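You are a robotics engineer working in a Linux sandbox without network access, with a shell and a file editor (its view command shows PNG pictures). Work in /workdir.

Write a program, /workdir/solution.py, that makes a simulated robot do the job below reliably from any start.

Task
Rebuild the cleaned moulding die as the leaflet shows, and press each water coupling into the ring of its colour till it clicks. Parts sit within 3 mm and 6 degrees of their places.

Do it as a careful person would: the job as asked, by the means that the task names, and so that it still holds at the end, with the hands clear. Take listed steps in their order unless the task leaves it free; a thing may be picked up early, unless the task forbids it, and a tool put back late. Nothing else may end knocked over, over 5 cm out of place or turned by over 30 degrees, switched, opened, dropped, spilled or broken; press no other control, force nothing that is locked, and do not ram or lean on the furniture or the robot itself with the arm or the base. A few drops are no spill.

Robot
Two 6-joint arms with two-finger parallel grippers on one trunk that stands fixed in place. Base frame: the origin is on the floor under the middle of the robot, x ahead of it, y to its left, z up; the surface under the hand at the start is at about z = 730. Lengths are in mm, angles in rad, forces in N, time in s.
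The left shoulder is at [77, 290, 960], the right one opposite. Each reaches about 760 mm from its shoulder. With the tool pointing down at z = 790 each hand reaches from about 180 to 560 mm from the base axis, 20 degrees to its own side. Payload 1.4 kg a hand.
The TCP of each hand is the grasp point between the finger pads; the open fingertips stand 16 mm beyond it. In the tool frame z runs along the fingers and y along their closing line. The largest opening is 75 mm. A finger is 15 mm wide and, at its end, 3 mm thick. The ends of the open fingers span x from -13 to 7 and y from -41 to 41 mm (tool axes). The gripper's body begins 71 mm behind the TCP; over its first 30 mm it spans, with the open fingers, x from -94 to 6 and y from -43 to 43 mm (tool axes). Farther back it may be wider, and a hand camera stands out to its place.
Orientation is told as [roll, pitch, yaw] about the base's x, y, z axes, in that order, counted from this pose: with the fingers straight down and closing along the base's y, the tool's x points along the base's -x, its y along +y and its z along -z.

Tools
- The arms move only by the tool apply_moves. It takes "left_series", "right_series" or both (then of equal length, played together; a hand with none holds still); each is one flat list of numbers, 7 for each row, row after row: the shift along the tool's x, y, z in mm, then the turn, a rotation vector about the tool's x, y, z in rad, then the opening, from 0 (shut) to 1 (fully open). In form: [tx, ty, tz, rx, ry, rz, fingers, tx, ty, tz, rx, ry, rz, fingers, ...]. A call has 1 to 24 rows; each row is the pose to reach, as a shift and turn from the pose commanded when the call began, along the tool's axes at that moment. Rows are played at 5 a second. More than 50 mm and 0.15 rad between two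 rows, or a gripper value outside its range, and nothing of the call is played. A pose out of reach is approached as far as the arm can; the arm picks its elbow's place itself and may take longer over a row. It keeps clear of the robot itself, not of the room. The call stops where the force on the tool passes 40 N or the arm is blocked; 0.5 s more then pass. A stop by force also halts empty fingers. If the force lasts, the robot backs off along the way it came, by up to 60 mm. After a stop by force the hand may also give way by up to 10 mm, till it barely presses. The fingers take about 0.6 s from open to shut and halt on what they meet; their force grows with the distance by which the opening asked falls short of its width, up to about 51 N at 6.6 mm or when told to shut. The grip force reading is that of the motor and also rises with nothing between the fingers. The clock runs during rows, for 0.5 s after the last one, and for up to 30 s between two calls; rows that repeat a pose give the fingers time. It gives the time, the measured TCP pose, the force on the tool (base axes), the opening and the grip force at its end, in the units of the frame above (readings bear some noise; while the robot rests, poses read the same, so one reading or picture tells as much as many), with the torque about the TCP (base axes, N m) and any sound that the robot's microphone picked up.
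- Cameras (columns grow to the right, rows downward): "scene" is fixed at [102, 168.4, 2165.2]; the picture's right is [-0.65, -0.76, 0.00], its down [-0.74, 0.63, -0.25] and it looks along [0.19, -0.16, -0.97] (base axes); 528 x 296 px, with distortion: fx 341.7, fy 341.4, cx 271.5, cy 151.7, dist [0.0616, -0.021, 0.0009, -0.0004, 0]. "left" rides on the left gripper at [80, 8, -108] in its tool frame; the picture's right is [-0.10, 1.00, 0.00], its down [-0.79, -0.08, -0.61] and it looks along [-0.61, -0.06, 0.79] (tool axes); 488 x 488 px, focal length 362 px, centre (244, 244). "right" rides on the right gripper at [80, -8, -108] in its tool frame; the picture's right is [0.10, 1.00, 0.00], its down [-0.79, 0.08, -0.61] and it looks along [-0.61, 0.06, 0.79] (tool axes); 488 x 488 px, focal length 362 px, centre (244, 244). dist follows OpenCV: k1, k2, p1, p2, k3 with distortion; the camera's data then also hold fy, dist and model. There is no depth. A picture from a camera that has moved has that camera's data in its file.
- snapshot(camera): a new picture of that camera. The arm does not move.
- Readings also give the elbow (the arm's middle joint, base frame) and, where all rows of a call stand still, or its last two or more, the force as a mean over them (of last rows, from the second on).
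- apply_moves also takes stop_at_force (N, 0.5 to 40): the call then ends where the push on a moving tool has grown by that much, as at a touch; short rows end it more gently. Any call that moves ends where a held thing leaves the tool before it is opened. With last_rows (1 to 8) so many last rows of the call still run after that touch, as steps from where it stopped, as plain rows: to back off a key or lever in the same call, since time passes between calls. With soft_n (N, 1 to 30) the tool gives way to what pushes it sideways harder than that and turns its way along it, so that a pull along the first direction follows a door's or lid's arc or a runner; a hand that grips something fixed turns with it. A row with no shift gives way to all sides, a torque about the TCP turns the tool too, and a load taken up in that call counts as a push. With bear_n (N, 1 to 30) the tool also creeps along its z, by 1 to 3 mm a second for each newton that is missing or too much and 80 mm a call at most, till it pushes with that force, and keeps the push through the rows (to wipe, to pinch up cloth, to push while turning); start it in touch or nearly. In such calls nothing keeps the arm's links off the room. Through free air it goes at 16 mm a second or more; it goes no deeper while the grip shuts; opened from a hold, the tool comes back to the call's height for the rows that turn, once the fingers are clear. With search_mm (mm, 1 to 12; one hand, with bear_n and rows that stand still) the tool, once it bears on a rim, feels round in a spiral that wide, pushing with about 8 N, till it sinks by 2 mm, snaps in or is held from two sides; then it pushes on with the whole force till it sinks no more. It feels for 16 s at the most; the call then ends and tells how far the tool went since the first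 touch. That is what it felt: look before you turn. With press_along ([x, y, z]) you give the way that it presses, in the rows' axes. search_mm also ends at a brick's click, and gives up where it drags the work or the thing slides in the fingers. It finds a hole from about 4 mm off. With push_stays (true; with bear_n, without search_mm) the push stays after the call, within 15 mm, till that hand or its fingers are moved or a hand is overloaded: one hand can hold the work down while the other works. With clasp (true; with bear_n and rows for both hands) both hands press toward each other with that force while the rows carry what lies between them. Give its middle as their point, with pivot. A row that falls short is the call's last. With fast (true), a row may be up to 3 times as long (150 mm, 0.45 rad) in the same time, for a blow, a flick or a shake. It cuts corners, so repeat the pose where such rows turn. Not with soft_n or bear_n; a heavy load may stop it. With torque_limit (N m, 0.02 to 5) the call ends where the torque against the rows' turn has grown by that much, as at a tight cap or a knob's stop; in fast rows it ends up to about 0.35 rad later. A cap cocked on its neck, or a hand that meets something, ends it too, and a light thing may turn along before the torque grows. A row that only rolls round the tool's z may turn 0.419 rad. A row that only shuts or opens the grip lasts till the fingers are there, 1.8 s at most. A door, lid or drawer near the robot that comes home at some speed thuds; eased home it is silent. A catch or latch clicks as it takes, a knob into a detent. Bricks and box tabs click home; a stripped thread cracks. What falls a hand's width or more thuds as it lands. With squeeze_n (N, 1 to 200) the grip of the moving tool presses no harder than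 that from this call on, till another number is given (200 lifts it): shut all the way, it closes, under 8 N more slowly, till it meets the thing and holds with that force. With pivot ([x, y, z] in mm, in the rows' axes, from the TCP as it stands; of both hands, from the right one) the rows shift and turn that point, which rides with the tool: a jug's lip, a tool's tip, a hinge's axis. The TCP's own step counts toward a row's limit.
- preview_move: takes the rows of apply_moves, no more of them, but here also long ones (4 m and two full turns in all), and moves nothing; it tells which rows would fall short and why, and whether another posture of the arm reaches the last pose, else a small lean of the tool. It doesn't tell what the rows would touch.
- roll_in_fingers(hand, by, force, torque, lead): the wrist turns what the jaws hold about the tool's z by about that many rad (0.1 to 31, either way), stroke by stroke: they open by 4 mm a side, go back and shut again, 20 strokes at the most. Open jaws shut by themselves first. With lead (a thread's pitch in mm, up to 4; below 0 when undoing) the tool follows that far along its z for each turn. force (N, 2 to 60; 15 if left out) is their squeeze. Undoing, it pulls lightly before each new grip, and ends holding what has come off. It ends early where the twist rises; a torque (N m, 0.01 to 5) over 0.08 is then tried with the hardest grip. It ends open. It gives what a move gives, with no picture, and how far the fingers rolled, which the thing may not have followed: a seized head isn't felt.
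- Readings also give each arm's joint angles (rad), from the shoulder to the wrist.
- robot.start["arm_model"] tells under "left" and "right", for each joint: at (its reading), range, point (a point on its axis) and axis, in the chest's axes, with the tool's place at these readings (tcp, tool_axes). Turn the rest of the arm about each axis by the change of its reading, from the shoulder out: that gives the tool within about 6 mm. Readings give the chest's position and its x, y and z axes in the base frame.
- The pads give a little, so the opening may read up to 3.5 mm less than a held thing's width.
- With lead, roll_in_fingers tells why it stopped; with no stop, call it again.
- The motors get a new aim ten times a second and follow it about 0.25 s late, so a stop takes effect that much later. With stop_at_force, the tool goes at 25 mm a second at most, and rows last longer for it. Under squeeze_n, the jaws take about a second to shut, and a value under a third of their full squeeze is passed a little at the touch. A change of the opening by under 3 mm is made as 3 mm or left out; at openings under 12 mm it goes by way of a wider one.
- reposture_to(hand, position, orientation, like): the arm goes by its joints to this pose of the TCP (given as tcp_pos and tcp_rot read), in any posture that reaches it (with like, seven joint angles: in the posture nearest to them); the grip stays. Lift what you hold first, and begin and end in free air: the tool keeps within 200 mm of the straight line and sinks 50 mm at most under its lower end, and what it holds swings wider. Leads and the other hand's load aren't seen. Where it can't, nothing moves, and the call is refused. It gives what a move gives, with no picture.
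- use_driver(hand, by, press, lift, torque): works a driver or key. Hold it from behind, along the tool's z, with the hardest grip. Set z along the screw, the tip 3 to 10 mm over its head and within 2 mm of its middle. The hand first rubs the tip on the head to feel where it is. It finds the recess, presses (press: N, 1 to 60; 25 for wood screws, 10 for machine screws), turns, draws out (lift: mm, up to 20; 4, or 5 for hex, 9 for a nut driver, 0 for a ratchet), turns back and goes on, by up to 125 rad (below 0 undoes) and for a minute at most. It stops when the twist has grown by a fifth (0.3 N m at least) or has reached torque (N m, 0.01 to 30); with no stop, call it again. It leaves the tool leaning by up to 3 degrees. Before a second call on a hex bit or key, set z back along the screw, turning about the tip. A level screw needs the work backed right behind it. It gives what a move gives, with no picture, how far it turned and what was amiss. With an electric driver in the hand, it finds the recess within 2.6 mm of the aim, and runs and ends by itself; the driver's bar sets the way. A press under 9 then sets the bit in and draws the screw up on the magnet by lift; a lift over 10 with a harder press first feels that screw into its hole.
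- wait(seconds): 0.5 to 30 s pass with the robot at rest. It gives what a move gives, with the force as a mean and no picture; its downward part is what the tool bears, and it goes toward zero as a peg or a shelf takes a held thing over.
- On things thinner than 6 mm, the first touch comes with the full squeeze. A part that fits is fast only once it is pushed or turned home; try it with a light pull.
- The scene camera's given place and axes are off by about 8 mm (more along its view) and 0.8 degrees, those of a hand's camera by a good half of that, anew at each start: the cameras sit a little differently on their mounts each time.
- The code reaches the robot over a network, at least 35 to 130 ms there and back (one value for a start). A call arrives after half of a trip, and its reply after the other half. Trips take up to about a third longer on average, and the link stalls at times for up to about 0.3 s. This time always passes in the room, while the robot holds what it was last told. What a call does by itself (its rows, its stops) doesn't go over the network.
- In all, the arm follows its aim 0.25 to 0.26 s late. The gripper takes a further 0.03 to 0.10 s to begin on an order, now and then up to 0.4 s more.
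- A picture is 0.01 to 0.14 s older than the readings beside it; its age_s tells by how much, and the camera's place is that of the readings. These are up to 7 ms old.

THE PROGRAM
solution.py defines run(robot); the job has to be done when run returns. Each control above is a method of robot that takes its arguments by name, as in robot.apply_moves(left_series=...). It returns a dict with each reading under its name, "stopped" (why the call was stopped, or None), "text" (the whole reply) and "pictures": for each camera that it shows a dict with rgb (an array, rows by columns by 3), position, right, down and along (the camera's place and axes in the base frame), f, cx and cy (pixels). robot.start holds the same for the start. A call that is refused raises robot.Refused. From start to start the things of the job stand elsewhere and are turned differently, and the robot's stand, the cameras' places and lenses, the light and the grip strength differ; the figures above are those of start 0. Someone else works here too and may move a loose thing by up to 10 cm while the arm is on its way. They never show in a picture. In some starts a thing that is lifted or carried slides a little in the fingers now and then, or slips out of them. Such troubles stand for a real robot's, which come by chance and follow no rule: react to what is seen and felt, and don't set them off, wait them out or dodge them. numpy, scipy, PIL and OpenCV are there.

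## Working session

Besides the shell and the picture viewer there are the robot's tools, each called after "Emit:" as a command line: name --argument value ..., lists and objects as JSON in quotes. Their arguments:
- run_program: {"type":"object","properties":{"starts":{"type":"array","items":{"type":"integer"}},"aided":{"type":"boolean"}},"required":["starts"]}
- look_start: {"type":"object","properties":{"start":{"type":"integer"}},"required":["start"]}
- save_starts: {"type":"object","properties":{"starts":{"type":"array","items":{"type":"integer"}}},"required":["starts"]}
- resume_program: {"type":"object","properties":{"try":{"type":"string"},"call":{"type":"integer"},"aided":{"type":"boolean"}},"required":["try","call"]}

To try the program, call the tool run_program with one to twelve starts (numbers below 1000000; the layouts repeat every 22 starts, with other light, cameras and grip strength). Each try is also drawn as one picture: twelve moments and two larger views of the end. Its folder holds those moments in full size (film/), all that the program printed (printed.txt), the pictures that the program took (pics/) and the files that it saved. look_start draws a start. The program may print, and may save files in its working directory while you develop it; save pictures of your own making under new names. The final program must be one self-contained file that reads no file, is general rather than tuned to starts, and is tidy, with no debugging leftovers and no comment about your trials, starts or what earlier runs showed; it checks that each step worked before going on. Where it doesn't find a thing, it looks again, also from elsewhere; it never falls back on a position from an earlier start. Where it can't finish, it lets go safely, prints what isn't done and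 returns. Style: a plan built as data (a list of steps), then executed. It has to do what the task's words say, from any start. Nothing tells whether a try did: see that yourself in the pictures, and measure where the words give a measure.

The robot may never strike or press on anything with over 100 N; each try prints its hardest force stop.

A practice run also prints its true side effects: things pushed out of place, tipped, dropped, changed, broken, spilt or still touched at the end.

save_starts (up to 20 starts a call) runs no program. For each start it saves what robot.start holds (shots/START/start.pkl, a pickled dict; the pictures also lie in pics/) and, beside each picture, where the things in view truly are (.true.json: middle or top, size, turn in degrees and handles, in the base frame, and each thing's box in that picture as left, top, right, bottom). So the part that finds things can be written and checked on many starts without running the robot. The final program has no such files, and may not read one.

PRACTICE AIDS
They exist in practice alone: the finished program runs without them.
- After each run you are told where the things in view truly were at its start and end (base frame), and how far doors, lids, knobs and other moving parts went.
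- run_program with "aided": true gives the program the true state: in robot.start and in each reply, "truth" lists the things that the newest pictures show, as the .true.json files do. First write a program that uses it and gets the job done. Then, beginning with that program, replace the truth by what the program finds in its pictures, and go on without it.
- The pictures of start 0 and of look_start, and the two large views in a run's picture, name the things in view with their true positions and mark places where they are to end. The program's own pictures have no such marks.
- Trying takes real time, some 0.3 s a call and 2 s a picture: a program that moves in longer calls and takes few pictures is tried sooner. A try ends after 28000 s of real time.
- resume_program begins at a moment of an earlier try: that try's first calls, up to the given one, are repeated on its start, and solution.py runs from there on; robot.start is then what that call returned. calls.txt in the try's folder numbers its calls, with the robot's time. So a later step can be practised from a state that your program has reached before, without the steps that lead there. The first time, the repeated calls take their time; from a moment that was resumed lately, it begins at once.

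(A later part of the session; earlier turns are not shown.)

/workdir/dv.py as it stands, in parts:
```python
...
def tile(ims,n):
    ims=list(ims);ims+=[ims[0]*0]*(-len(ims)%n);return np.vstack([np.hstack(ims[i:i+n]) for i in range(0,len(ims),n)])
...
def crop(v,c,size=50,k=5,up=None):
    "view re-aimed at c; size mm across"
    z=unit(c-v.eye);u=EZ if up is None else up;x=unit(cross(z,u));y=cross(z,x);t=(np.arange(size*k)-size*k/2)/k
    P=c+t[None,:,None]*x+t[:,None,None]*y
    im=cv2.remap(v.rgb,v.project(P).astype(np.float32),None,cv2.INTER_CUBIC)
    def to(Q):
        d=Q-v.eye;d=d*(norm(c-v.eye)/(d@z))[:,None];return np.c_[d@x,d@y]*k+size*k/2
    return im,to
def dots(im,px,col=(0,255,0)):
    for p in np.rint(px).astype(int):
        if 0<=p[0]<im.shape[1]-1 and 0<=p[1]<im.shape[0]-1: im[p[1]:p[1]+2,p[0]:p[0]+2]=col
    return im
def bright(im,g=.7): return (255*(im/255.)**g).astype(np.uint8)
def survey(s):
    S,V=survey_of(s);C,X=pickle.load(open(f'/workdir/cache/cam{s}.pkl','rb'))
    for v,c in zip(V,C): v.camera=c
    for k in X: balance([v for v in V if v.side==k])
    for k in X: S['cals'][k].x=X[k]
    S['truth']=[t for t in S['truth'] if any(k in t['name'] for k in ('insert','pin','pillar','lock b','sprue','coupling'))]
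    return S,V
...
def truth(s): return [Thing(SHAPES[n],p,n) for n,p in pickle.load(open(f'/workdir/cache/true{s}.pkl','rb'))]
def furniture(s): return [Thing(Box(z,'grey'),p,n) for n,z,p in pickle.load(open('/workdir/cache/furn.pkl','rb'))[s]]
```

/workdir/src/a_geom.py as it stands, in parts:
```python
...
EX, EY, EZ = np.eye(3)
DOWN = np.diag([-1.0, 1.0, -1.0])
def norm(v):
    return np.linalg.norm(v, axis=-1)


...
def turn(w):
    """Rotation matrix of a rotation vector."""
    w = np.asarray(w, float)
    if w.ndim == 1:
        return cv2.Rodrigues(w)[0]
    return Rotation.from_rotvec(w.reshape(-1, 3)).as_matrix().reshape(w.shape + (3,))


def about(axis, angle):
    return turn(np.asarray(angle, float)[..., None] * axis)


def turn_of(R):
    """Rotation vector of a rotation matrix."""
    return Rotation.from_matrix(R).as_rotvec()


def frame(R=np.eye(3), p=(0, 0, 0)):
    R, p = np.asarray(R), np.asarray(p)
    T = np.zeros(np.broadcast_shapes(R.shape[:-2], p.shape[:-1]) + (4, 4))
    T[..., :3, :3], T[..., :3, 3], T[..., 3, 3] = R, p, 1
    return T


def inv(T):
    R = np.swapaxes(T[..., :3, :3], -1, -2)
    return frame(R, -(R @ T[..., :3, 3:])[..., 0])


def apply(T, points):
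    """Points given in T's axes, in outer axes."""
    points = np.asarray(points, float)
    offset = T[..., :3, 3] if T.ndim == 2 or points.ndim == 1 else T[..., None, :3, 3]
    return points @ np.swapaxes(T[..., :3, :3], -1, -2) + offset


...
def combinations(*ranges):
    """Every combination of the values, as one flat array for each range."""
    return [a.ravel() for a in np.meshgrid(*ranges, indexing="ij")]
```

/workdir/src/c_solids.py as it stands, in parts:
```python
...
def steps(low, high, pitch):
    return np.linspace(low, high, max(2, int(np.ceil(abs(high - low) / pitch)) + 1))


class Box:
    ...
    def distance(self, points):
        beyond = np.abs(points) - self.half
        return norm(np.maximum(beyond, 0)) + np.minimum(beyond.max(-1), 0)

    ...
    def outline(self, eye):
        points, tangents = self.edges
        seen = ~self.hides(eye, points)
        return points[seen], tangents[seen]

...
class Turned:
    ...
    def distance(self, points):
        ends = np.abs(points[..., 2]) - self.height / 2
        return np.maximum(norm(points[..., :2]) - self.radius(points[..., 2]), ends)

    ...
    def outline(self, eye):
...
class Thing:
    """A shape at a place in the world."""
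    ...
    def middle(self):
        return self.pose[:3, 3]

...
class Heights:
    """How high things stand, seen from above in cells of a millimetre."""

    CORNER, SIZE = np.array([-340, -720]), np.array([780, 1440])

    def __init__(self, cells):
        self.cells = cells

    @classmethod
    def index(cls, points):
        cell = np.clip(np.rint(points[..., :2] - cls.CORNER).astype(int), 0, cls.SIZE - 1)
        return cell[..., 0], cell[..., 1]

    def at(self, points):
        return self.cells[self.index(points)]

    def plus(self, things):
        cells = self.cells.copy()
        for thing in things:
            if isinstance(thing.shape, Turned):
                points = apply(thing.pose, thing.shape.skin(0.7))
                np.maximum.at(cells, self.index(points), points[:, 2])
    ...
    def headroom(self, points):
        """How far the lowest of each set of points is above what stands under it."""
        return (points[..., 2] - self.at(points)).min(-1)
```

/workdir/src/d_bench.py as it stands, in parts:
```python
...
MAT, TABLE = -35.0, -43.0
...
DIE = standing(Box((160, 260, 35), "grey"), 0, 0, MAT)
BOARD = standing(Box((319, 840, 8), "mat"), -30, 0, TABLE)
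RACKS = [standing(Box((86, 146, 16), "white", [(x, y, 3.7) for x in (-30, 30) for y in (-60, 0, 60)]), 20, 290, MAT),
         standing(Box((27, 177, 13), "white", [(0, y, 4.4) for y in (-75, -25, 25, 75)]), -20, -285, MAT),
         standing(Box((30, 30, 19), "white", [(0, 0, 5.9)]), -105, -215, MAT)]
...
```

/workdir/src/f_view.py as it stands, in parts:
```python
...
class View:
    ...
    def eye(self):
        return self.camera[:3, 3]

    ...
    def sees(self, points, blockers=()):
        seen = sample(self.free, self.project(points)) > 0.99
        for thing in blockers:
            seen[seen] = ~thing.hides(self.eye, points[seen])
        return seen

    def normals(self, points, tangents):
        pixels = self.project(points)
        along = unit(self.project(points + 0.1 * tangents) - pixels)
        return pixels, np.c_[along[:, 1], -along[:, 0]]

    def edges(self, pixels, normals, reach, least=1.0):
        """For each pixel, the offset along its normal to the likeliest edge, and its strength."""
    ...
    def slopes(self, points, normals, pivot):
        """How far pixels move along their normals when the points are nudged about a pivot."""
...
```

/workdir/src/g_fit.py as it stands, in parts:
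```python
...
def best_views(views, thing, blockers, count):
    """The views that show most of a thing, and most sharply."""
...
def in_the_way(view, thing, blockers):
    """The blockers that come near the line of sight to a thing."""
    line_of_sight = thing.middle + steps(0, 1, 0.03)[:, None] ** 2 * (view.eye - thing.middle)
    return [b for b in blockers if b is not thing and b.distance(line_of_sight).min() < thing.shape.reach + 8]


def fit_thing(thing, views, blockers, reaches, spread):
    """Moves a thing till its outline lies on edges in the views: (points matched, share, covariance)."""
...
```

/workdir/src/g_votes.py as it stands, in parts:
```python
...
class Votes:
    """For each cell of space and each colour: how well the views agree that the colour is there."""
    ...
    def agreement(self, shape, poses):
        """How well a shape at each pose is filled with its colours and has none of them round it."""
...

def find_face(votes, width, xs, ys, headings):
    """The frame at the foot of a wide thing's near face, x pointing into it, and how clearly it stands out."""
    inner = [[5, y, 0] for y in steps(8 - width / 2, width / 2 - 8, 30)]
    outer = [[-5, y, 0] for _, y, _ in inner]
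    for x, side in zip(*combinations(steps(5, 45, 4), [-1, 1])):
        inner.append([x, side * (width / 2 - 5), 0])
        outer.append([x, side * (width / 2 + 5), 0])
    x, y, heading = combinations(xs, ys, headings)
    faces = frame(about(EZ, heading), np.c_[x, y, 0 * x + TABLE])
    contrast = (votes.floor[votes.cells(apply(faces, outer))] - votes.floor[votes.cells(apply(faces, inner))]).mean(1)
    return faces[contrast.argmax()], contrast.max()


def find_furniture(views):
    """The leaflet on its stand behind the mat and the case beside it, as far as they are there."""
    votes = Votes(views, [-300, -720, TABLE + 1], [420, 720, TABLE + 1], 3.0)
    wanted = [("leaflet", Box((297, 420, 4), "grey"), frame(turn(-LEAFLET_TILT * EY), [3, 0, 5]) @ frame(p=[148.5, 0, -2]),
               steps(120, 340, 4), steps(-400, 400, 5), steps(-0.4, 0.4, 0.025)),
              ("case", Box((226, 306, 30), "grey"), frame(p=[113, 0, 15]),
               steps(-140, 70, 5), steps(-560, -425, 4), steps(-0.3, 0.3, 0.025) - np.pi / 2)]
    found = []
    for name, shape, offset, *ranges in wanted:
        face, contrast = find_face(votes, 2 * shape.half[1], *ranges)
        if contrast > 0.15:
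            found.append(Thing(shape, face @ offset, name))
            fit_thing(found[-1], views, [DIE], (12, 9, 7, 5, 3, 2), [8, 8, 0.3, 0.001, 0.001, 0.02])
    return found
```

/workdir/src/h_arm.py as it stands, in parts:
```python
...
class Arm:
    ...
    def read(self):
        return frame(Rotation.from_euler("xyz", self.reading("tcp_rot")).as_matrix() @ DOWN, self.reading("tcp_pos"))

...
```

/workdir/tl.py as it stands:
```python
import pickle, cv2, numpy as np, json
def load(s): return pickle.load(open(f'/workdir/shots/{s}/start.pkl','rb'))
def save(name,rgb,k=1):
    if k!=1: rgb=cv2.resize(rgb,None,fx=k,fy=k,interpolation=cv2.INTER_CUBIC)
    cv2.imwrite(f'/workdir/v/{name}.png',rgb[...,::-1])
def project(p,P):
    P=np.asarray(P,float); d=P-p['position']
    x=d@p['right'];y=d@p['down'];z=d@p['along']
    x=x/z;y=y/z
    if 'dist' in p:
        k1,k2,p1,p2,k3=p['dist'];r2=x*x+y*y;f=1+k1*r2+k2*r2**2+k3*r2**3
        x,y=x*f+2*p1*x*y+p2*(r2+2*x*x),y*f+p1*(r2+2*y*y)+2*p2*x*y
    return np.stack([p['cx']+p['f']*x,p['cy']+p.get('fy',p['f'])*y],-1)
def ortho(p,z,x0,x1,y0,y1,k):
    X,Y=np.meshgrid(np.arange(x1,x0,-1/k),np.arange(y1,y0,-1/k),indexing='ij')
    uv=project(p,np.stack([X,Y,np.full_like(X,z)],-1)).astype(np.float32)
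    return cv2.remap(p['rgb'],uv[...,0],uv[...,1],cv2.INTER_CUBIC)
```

View /workdir/v/m.png

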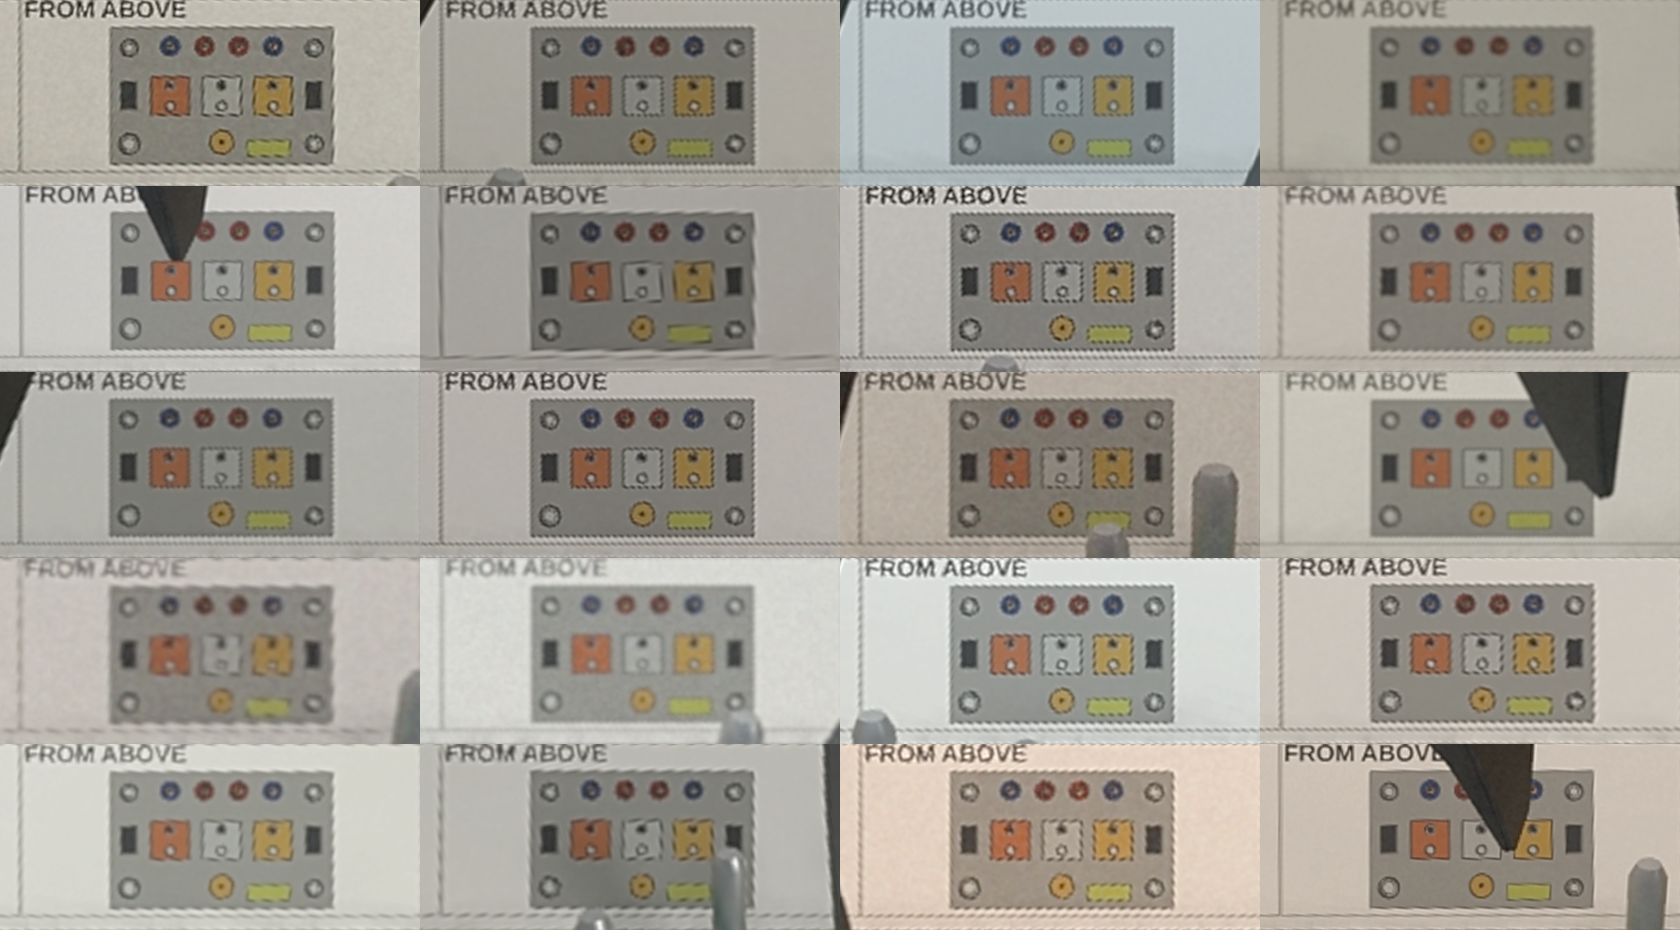

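```bash
cd /workdir; python3 - <<'E'
s=open('/workdir/src/g_votes.py').read()
s=s.replace('''def find_face(votes, width, xs, ys, headings):''','''def find_face(votes, width, height, xs, ys, headings):''')
s=s.replace('''        inner.append([x, side * (width / 2 - 5), 0])
        outer.append([x, side * (width / 2 + 5), 0])''','''        inner.append([x, side * (width / 2 - 5), height])
        outer.append([x, side * (width / 2 + 5), height])''')
s=s.replace("[420, 720, TABLE + 1], 3.0)","[420, 720, TABLE + 31], 3.0)")
s=s.replace("               steps(120, 340, 4)","               0, steps(120, 340, 4)").replace("               steps(-140, 70, 5)","               30, steps(-140, 70, 5)")
open('/workdir/src/g_votes.py','w').write(s)
E
cat > src/g_wsearch.py <<'E'


def attitudes(shape, leaning):
    """The ways in which a shape may lie on the bench: flat, or else propped on something."""
    if isinstance(shape, Turned):
        tilts = (0.35, 0.7, 1.0, 1.3, 1.85, 2.15) if leaning else (np.pi / 2,)
        heading, tilt = combinations(np.arange(20) * np.pi / 10, tilts)
        return [*about(EZ, heading) @ about(EY, tilt)] + ([] if leaning else [np.eye(3), DOWN])
    faces = [np.eye(3), turn(EX * np.pi / 2), turn(EY * np.pi / 2)]
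    flat = [R @ face for face in faces for R in about(EZ, np.arange(16) * np.pi / 16)]
    if leaning:
        return [R @ F for F in flat[:16] for R in turn(np.array([EX, EY, -EX, -EY]) * 0.33)]
    return flat


def guesses(votes, shape, ground, leaning):
    """Poses at which a shape agrees with the colours seen, with their scores, the best first."""
    colour = max(set(shape.core[1]) - {"brass"} or {"brass"})
    thick = cv2.blur(votes.share[colour].max(0).astype(np.float32), (2 * int(shape.half.min() / 4) + 1,) * 2)
    spots = np.argwhere(thick > 0.3)
    spots = spots[np.argsort(-thick[tuple(spots.T)])[:6000]] * votes.pitch + votes.low[:2]
    spots = np.c_[spots, np.zeros(len(spots))]
    skin = shape.skin(max(4.0, shape.reach / 3))
    poses, scores = [np.zeros((0, 4, 4))], [np.zeros(0)]
    for R in attitudes(shape, leaning) if len(spots) else ():
        points = skin @ R.T
        under = points[points[:, 2] < points[:, 2].min() + 22]
        resting = frame(R, spots - ground.headroom(spots[:, None] + under)[:, None] * EZ)
        score = votes.agreement(shape, resting)
        best = np.argsort(-score)[:150]
        poses.append(resting[best])
        scores.append(score[best])
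    poses, scores = np.concatenate(poses), np.concatenate(scores)
    order = np.argsort(-scores)
    return poses[order], scores[order]


def twins(shape, pose):
    """Poses that fill much the same space, so that only edges tell them from this one."""
    if isinstance(shape, Turned):
        return [pose] + ([pose @ frame(DOWN)] if abs(pose[2, 2]) < 0.9 else [])
    return [pose] + ([pose @ frame(turn(EZ * np.pi / 2))] if shape.holes else [])


def overlaps(thing, others):
    points = apply(thing.pose, thing.shape.core[0])
    return any(norm(other.middle - thing.middle) < other.shape.reach + thing.shape.reach
               and ((other.distance(points) < -0.5).mean() > 0.1) for other in others)


def find_parts(views, wanted, fixed, low, high):
    """Looks in a region for parts, given by name and number: those found, the surest first."""
    plain = [thing for thing in fixed if thing in RACKS]
    votes = Votes(views, [*low, TABLE + 1], [*high, 42], 2.0, plain, [t for t in fixed if t not in plain])
    ground = Heights.table().plus([BOARD] + fixed)
    found = []
    for leaning in (False, True):
        rivals = []
        for name, count in wanted.items():
            sure = [part for part in found if part.name == name and part.share > 0.55 and part.upright]
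            if len(sure) >= count:
                continue
            shape = SHAPES[name]
            poses, scores = guesses(votes, shape, ground, leaning)
            for _ in range(count + 3):
                if not len(poses) or scores[0] < 0.08:
                    break
                near = norm(poses[:, :2, 3] - poses[0, :2, 3]) < 0.6 * shape.reach
                other = near & (np.abs(poses[:, :3, 2] @ poses[0, :3, 2]) < 0.9)
                for pose in twins(shape, poses[0]) + [*poses[other][:1]]:
                    part = Thing(shape, pose, name)
                    close = best_views(views, part, fixed, 7)
                    part.count, part.share, _ = fit_thing(part, close, fixed, (7, 5, 3, 2), [4, 4, 4, 0.2, 0.2, 0.2])
                    part.agree = votes.agreement(shape, part.pose)
                    part.merit = part.share + 0.4 * part.agree
                    part.upright = abs(part.pose[2, 2]) > 0.99 or abs(part.pose[2, 2]) < 0.08
                    rivals.append(part)
                poses, scores = poses[~near], scores[~near]
        rivals, found = sorted(found + rivals, key=lambda part: -part.merit), []
        for part in rivals:
            if sum(f.name == part.name for f in found) < wanted[part.name] and not overlaps(part, found + fixed) \
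                    and not any(overlaps(f, [part]) for f in found):
                found.append(part)
    find_parts.rivals = rivals
    return found
E
python3 - <<'E'
s=open('/workdir/src/c_solids.py').read()
s=s.replace('''    @classmethod
    def index(''','''    @classmethod
    def table(cls):
        return cls(np.full(cls.SIZE, TABLE, np.float32))

    @classmethod
    def index(''')
open('/workdir/src/c_solids.py','w').write(s)
E
cat > evald.py <<'E'
exec(open('dv.py').read())
WANT={"copper insert":1,"steel insert":1,"brass insert":1,"short core pin":3,"tall core pin":3,"lock block":2,"sprue bush":1,"blue water coupling":2,"red water coupling":2,"thick guide pillar":1,"guide pillar":3}
def err(a,b):
    if isinstance(a.shape,Turned): ang=np.arccos(np.clip(a.pose[:3,2]@b.pose[:3,2],-1,1))
    else: ang=min(norm(turn_of(a.pose[:3,:3]@np.diag(d)@b.pose[:3,:3].T)) for d in ([1,1,1],[-1,-1,1])+(() if a.shape.holes else ([1,-1,-1],[-1,1,-1])))
    return norm(a.middle-b.middle),np.degrees(ang)
if __name__=='__main__':
 for s in map(int,sys.argv[1:]):
    S,V=survey(s);T=truth(s);t=time.time();F=find_parts(V,WANT,[DIE]+RACKS+furniture(s),[-240,-560],[260,560]);o=[]
    for f in F:
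        m=[x for x in T if x.name==f.name and norm(x.middle-f.middle)<12];d=f'{f.name[:11]}@{f.middle.round(0)} sh{f.share:.2f} ag{f.agree:.2f} n{f.count}'
        if not m: o.append('NEW '+d)
        else:
            e=err(f,m[0]);T.remove(m[0])
            if e[0]>2 or e[1]>4: o.append(f'OFF {e[0]:.1f}mm {e[1]:.0f}deg '+d)
            elif f.merit<.6: o.append('weak '+d)
    o+=[f'MISS {x.name} {x.middle.round(0)}' for x in T]
    rej=[r for r in find_parts.rivals if not any(norm(r.middle-f.middle)<15 for f in F)]
    print(s,len(F),f'{time.time()-t:.0f}s','best false',[(r.name[:9],r.middle.round(0).tolist(),round(r.share,2),round(float(r.agree),2)) for r in rej[:1]],*['\n    '+x for x in o],flush=True)
    pickle.dump([(f.name,f.pose) for f in F],open(f'cache/found{s}.pkl','wb'))
E
cat > t2.py <<'E'
exec(open('dv.py').read())
FF={}
for s in range(20):
    S,V=survey(s);F=find_furniture(V);FF[s]=[(f.name,f.shape.half*2,f.pose) for f in F]
    print(s,F[1].middle.round(0),end=' ')
pickle.dump(FF,open('cache/furn.pkl','wb'))
E
(ulimit -v 2500000; export OMP_NUM_THREADS=1; timeout 550 python3 t2.py; timeout 500 python3 evald.py 0 1 2 3 & timeout 500 python3 evald.py 10 11 12 13; wait)
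```

```text
0 [ -37. -567.  -28.] 1 [ -38. -569.  -28.] 2 [ -38. -568.  -28.] 3 [ -36. -567.  -28.] 4 [ -37. -567.  -28.] 5 [ -37. -568.  -28.] 6 [ -37. -571.  -29.] 7 [ -37. -567.  -28.] 8 [ -37. -567.  -28.] 9 [ -37. -567.  -28.] 10 [ -37. -567.  -28.] 11 [ -37. -570.  -29.] 12 [ -37. -567.  -28.] 13 [ -37. -567.  -28.] 14 [ -37. -567.  -28.] 15 [ -37. -567.  -28.] 16 [ -38. -570.  -28.] 17 [ -37. -567.  -28.] 18 [ -37. -567.  -28.] 19 [ -37. -568.  -28.] 0 20 24s best false [('sprue bus', [130.0, -253.0, -29.0], 0.24, 0.29)] 
    OFF 1.1mm 89deg lock block@[-105. -351.  -22.] sh0.63 ag0.47 n338 
    OFF 1.1mm 88deg lock block@[-105. -290.  -21.] sh0.62 ag0.48 n352 
    NEW sprue bush@[-105. -215.   -0.] sh0.38 ag0.39 n322 
    OFF 8.2mm 58deg brass inser@[108. 294. -15.] sh0.23 ag0.26 n222 
    MISS sprue bush [-105. -215.  -18.]
10 20 36s best false [('short cor', [96.0, -431.0, -24.0], 0.46, 0.34)] 
    OFF 1.3mm 90deg lock block@[-105. -350.  -22.] sh0.67 ag0.47 n372 
    OFF 1.1mm 88deg lock block@[  13. -210.  -22.] sh0.59 ag0.38 n279 
    OFF 0.1mm 90deg steel inser@[-73. 430. -21.] sh0.59 ag0.35 n434 
    OFF 1.1mm 15deg short core @[-211.  370.  -36.] sh0.48 ag0.50 n207 
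    NEW brass inser@[ 49. 430. -25.] sh0.20 ag0.20 n193 
    MISS brass insert [ 42. 417. -20.]
1 20 32s best false [('tall core', [262.0, -529.0, -28.0], 0.39, 0.26)] 
    OFF 1.4mm 89deg lock block@[ 108. -308.  -22.] sh0.61 ag0.44 n328 
    OFF 0.8mm 10deg red water c@[  34. -168.  -27.] sh0.55 ag0.49 n517 
    OFF 0.9mm 90deg lock block@[  30. -411.  -21.] sh0.54 ag0.39 n308 
    NEW thick guide@[  60. -310.   18.] sh0.34 ag0.24 n338 
    OFF 9.0mm 82deg copper inse@[106. 256. -14.] sh0.28 ag0.27 n222 
    MISS thick guide pillar [  60. -310.    3.]
11 20 46s best false [('tall core', [183.0, -551.0, -26.0], 0.45, 0.21)] 
    OFF 1.6mm 89deg lock block@[   3. -399.  -22.] sh0.62 ag0.50 n339 
    OFF 1.7mm 89deg lock block@[  15. -279.  -22.] sh0.53 ag0.41 n271 
    NEW blue water @[ 149. -310.  -35.] sh0.51 ag0.37 n450 
    OFF 0.4mm 179deg guide pilla@[ 139. -179.   -7.] sh0.36 ag0.41 n388 
    NEW sprue bush@[-105. -215.    0.] sh0.36 ag0.37 n300 
    NEW thick guide@[  60. -310.   17.] sh0.32 ag0.28 n287 
    OFF 9.8mm 91deg steel inser@[-72. 416. -12.] sh0.29 ag0.27 n208 
    OFF 9.3mm 109deg brass inser@[ 96. 312. -13.] sh0.22 ag0.27 n153 
    MISS thick guide pillar [  60. -310.    3.] 
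    MISS sprue bush [-105. -215.  -18.]
2 20 33s best false [('short cor', [-175.0, -2.0, -31.0], 0.39, 0.32)] 
    OFF 1.2mm 88deg lock block@[-105. -290.  -21.] sh0.63 ag0.48 n358 
    NEW red water c@[  24. -413.  -27.] sh0.60 ag0.50 n548 
    OFF 1.5mm 90deg lock block@[ 128. -367.  -22.] sh0.59 ag0.46 n319 
    NEW blue water @[ 126. -218.  -27.] sh0.55 ag0.44 n474 
    NEW red water c@[ 113. -139.  -27.] sh0.51 ag0.40 n417 
    NEW sprue bush@[-105. -215.    0.] sh0.39 ag0.35 n343 
    OFF 10.8mm 120deg brass inser@[109. 205. -12.] sh0.43 ag0.24 n319 
    OFF 0.4mm 179deg thick guide@[  29. -268.    1.] sh0.38 ag0.22 n409 
    MISS sprue bush [-105. -215.  -18.]
12 20 34s best false [('tall core', [-238.0, 465.0, -31.0], 0.41, 0.18)] 
    OFF 1.2mm 88deg lock block@[-105. -291.  -22.] sh0.59 ag0.51 n329 
    OFF 1.4mm 6deg blue water @[  67. -175.  -27.] sh0.58 ag0.39 n530 
    OFF 1.1mm 88deg lock block@[  55. -415.  -22.] sh0.53 ag0.38 n256 
    NEW sprue bush@[-105. -214.   -1.] sh0.30 ag0.29 n241 
    OFF 11.3mm 82deg copper inse@[119. 205. -22.] sh0.25 ag0.23 n221 
    OFF 10.3mm 87deg brass inser@[ 25. 406. -13.] sh0.26 ag0.14 n215 
    MISS sprue bush [-105. -215.  -18.]
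3 20 52s best false [('tall core', [199.0, -539.0, -25.0], 0.45, 0.21)] 
    OFF 1.9mm 89deg lock block@[  14. -328.  -22.] sh0.47 ag0.35 n251 
    weak lock block@[  29. -429.  -23.] sh0.45 ag0.32 n227 
    NEW short core @[-177.   33.  -32.] sh0.43 ag0.24 n248 
    NEW guide pilla@[-180.  -16.  -29.] sh0.30 ag0.34 n316 
    OFF 10.0mm 121deg brass inser@[ 19. 422. -12.] sh0.34 ag0.21 n296 
    NEW red water c@[ 118. -426.  -28.] sh0.31 ag0.19 n289 
    OFF 8.8mm 93deg steel inser@[-94. 369. -13.] sh0.23 ag0.30 n175 
    MISS short core pin [-33. 428. -26.] 
    MISS guide pillar [  21. -267.    1.] 
    MISS red water coupling [ -20. -210.  -14.]
13 20 25s best false [('steel ins', [-94.0, 370.0, -11.0], 0.28, 0.24)] 
    OFF 1.1mm 89deg lock block@[-105. -290.  -22.] sh0.60 ag0.52 n342 
    OFF 1.4mm 89deg lock block@[-105. -349.  -22.] sh0.55 ag0.44 n289 
    OFF 2.0mm 9deg tall core p@[-181.  411.   -9.] sh0.41 ag0.51 n167 
    OFF 0.8mm 88deg copper inse@[104. 244. -20.] sh0.40 ag0.25 n374 
    NEW steel inser@[-228.  562.  -22.] sh0.39 ag0.00 n59 
    OFF 1.2mm 34deg brass inser@[ 23. 423. -21.] sh0.21 ag0.17 n207 
    MISS steel insert [-100.  370.  -20.]
```

```bash
cd /workdir; cat > t2.py <<'E'
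exec(open('dv.py').read())
ims=[]
for s in (12,13,14,2):
    S,V=survey(s);T=truth(s);t=[t for t in T if t.name=='lock block'][0]
    for v in best_views(V,t,[DIE]+RACKS+T,5):
        im,to=crop(v,t.middle,60,6);ims.append(dots(bright(im,.45),to(t.outline(v.eye)[0])))
save('m',tile(ims,5))
E
(ulimit -v 2500000; timeout 550 python3 t2.py)
```

```text
(no output)
```

View /workdir/v/m.png

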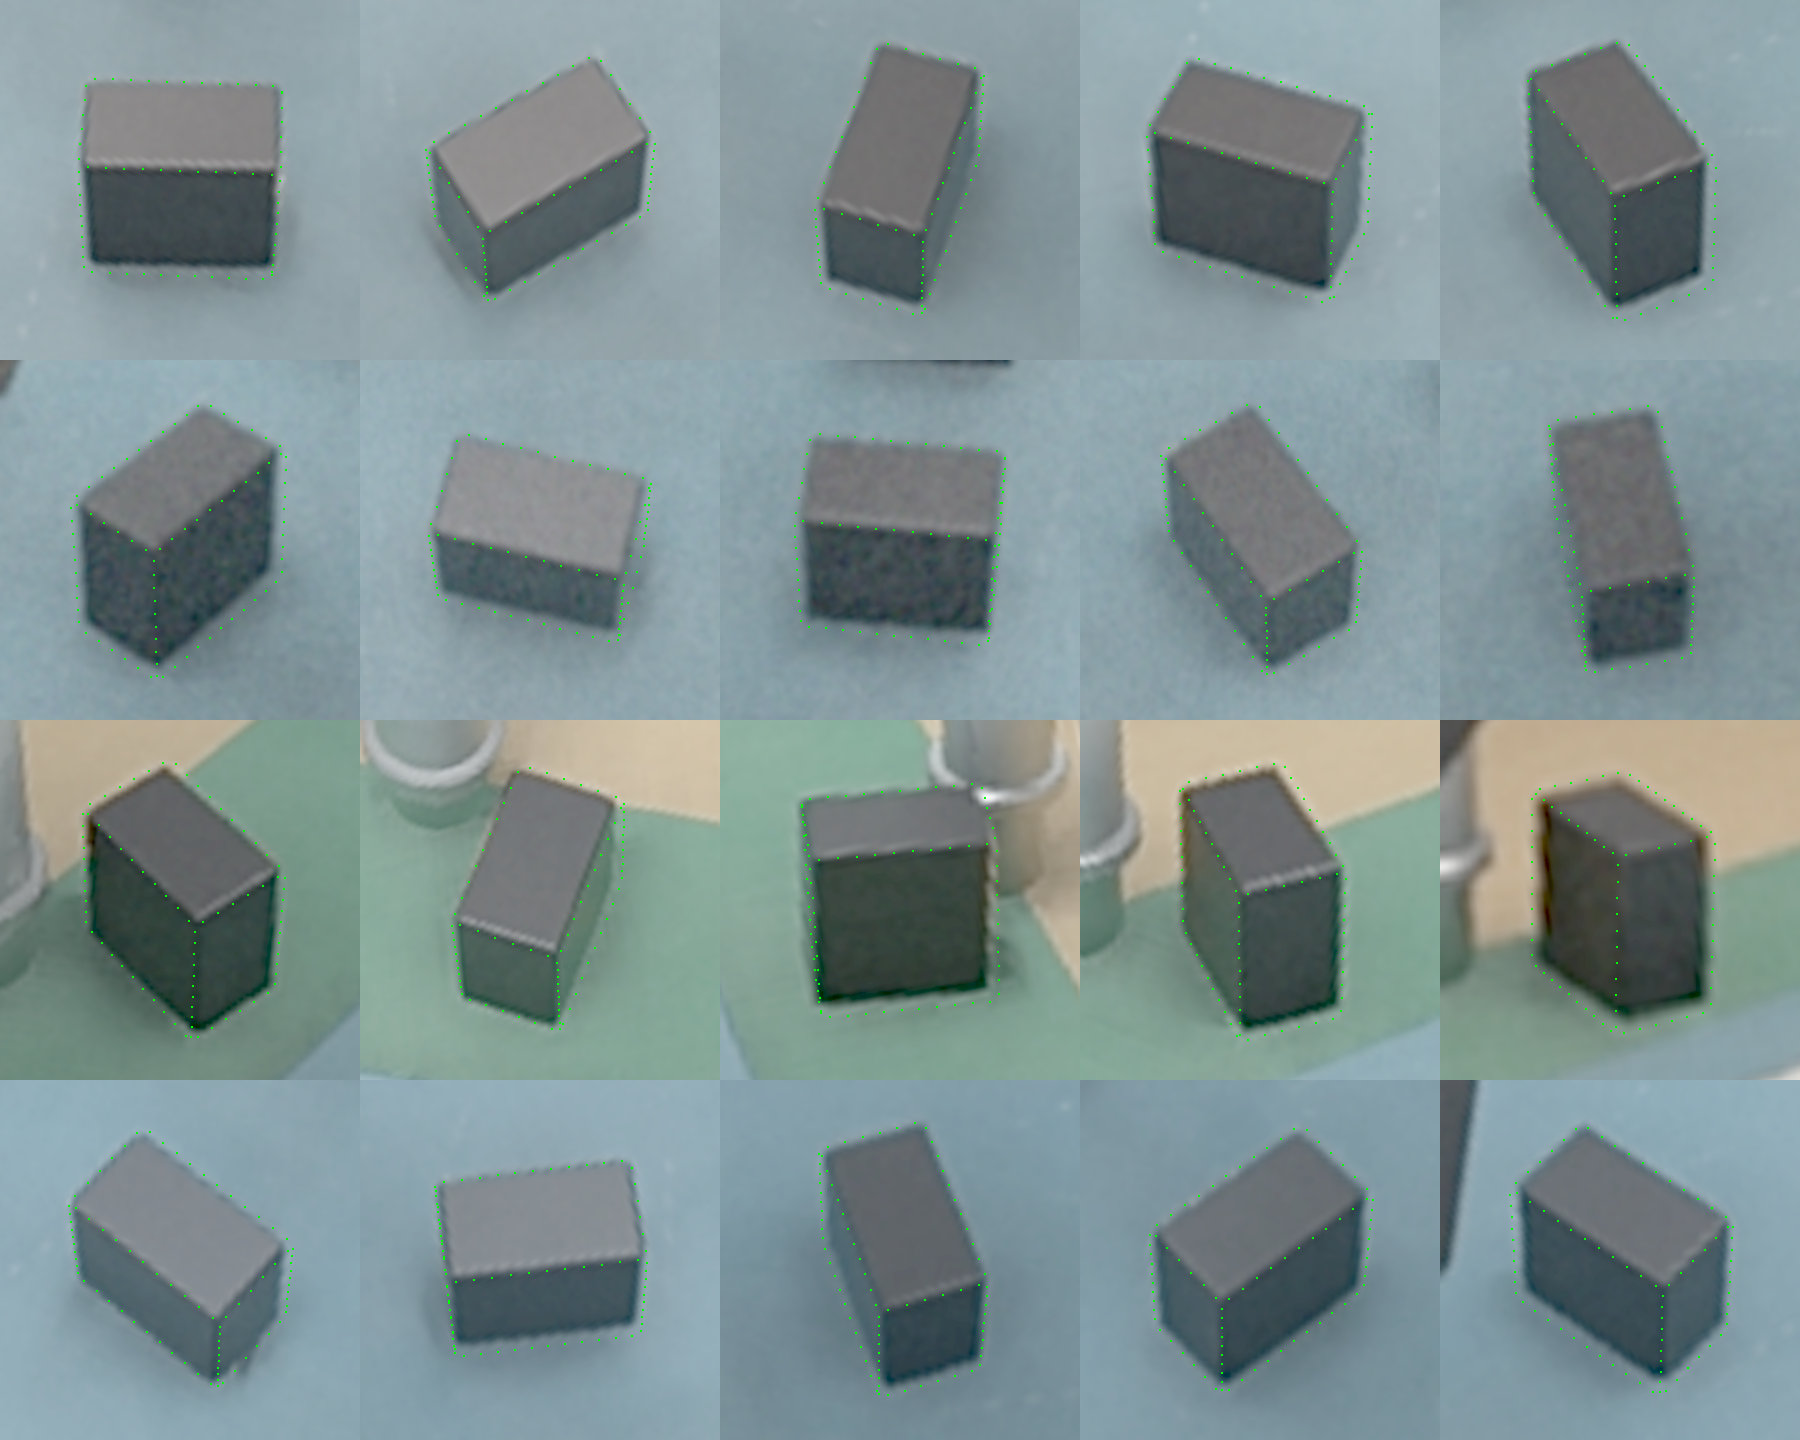

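```bash
cd /workdir; cat > t2.py <<'E'
exec(open('dv.py').read())
from collections import defaultdict
D=defaultdict(list)
for s in range(0,20,2):
    S,V=survey(s);T=truth(s)
    for th in T:
        if not isinstance(th.shape,Box) or th.pose[2,2]<.999: continue
        h=th.shape.half;fl=MAT if th.middle[2]>-24 else TABLE;th.pose[2,3]=fl+15
        B=[DIE]+RACKS+T
        for v in best_views(V,th,B,12):
            P,Tn=th.outline(v.eye);ok=v.sees(P,in_the_way(v,th,B))
            if ok.sum()<6: continue
            P,Tn=P[ok],Tn[ok];px,n=v.normals(P,Tn);o,stg=v.edges(px,n,4,2.);J=v.slopes(P,n,th.middle)[:,:3]@th.pose[:3,:3];L=apply(inv(th.pose),P)
            out=np.sign(L[:,:2])*(np.abs(np.abs(L[:,:2])-h[:2])<.01);jr=(J[:,:2]*out).sum(1)
            for l,a,b,oo,g in zip(L,jr,J[:,2],o,stg):
                if g>0 and abs(a)>.1: D[th.name.split()[1],'top' if l[2]>14.99 else 'bottom' if l[2]<-14.99 else f'v{round(l[2]/6)*6:+03d}'].append((a,b,oo))
for k,v in sorted(D.items()):
    a,b,o=np.array(v).T;r=np.abs(b/a)
    print(k,len(a),[(lo,round(float(np.median((o/a)[m])),2)) for lo in np.arange(0,1.6,.25).tolist() for m in [(r>=lo)&(r<lo+.25)] if m.sum()>25])
E
(ulimit -v 2500000; timeout 550 python3 t2.py)
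```

```text
('block', 'bottom') 2920 [(0.0, -0.69), (0.25, -1.21), (0.5, -1.55), (0.75, -2.1), (1.0, -2.63), (1.25, -3.0), (1.5, -2.88)]
('block', 'top') 5966 [(0.0, -0.24), (0.25, -0.43), (0.5, -0.39), (0.75, -0.82), (1.0, 0.03), (1.25, -0.25), (1.5, -1.02)]
('block', 'v+00') 1016 [(0.0, -0.68)]
('block', 'v+06') 1006 [(0.0, -0.68)]
('block', 'v+12') 1014 [(0.0, -0.63)]
('block', 'v-06') 1007 [(0.0, -0.61)]
('block', 'v-12') 984 [(0.0, -0.69)]
('insert', 'bottom') 6534 [(0.0, -0.54), (0.25, -0.72), (0.5, -1.25), (0.75, -1.49), (1.0, -1.93), (1.25, -1.51), (1.5, -1.74)]
('insert', 'top') 13510 [(0.0, 0.08), (0.25, 0.08), (0.5, 0.11), (0.75, 0.21), (1.0, 0.28), (1.25, 0.24), (1.5, 0.39)]
('insert', 'v+00') 1273 [(0.0, -0.41)]
('insert', 'v+06') 1266 [(0.0, -0.42)]
('insert', 'v+12') 1294 [(0.0, -0.39)]
('insert', 'v-06') 1270 [(0.0, -0.39)]
('insert', 'v-12') 1239 [(0.0, -0.54)]
```

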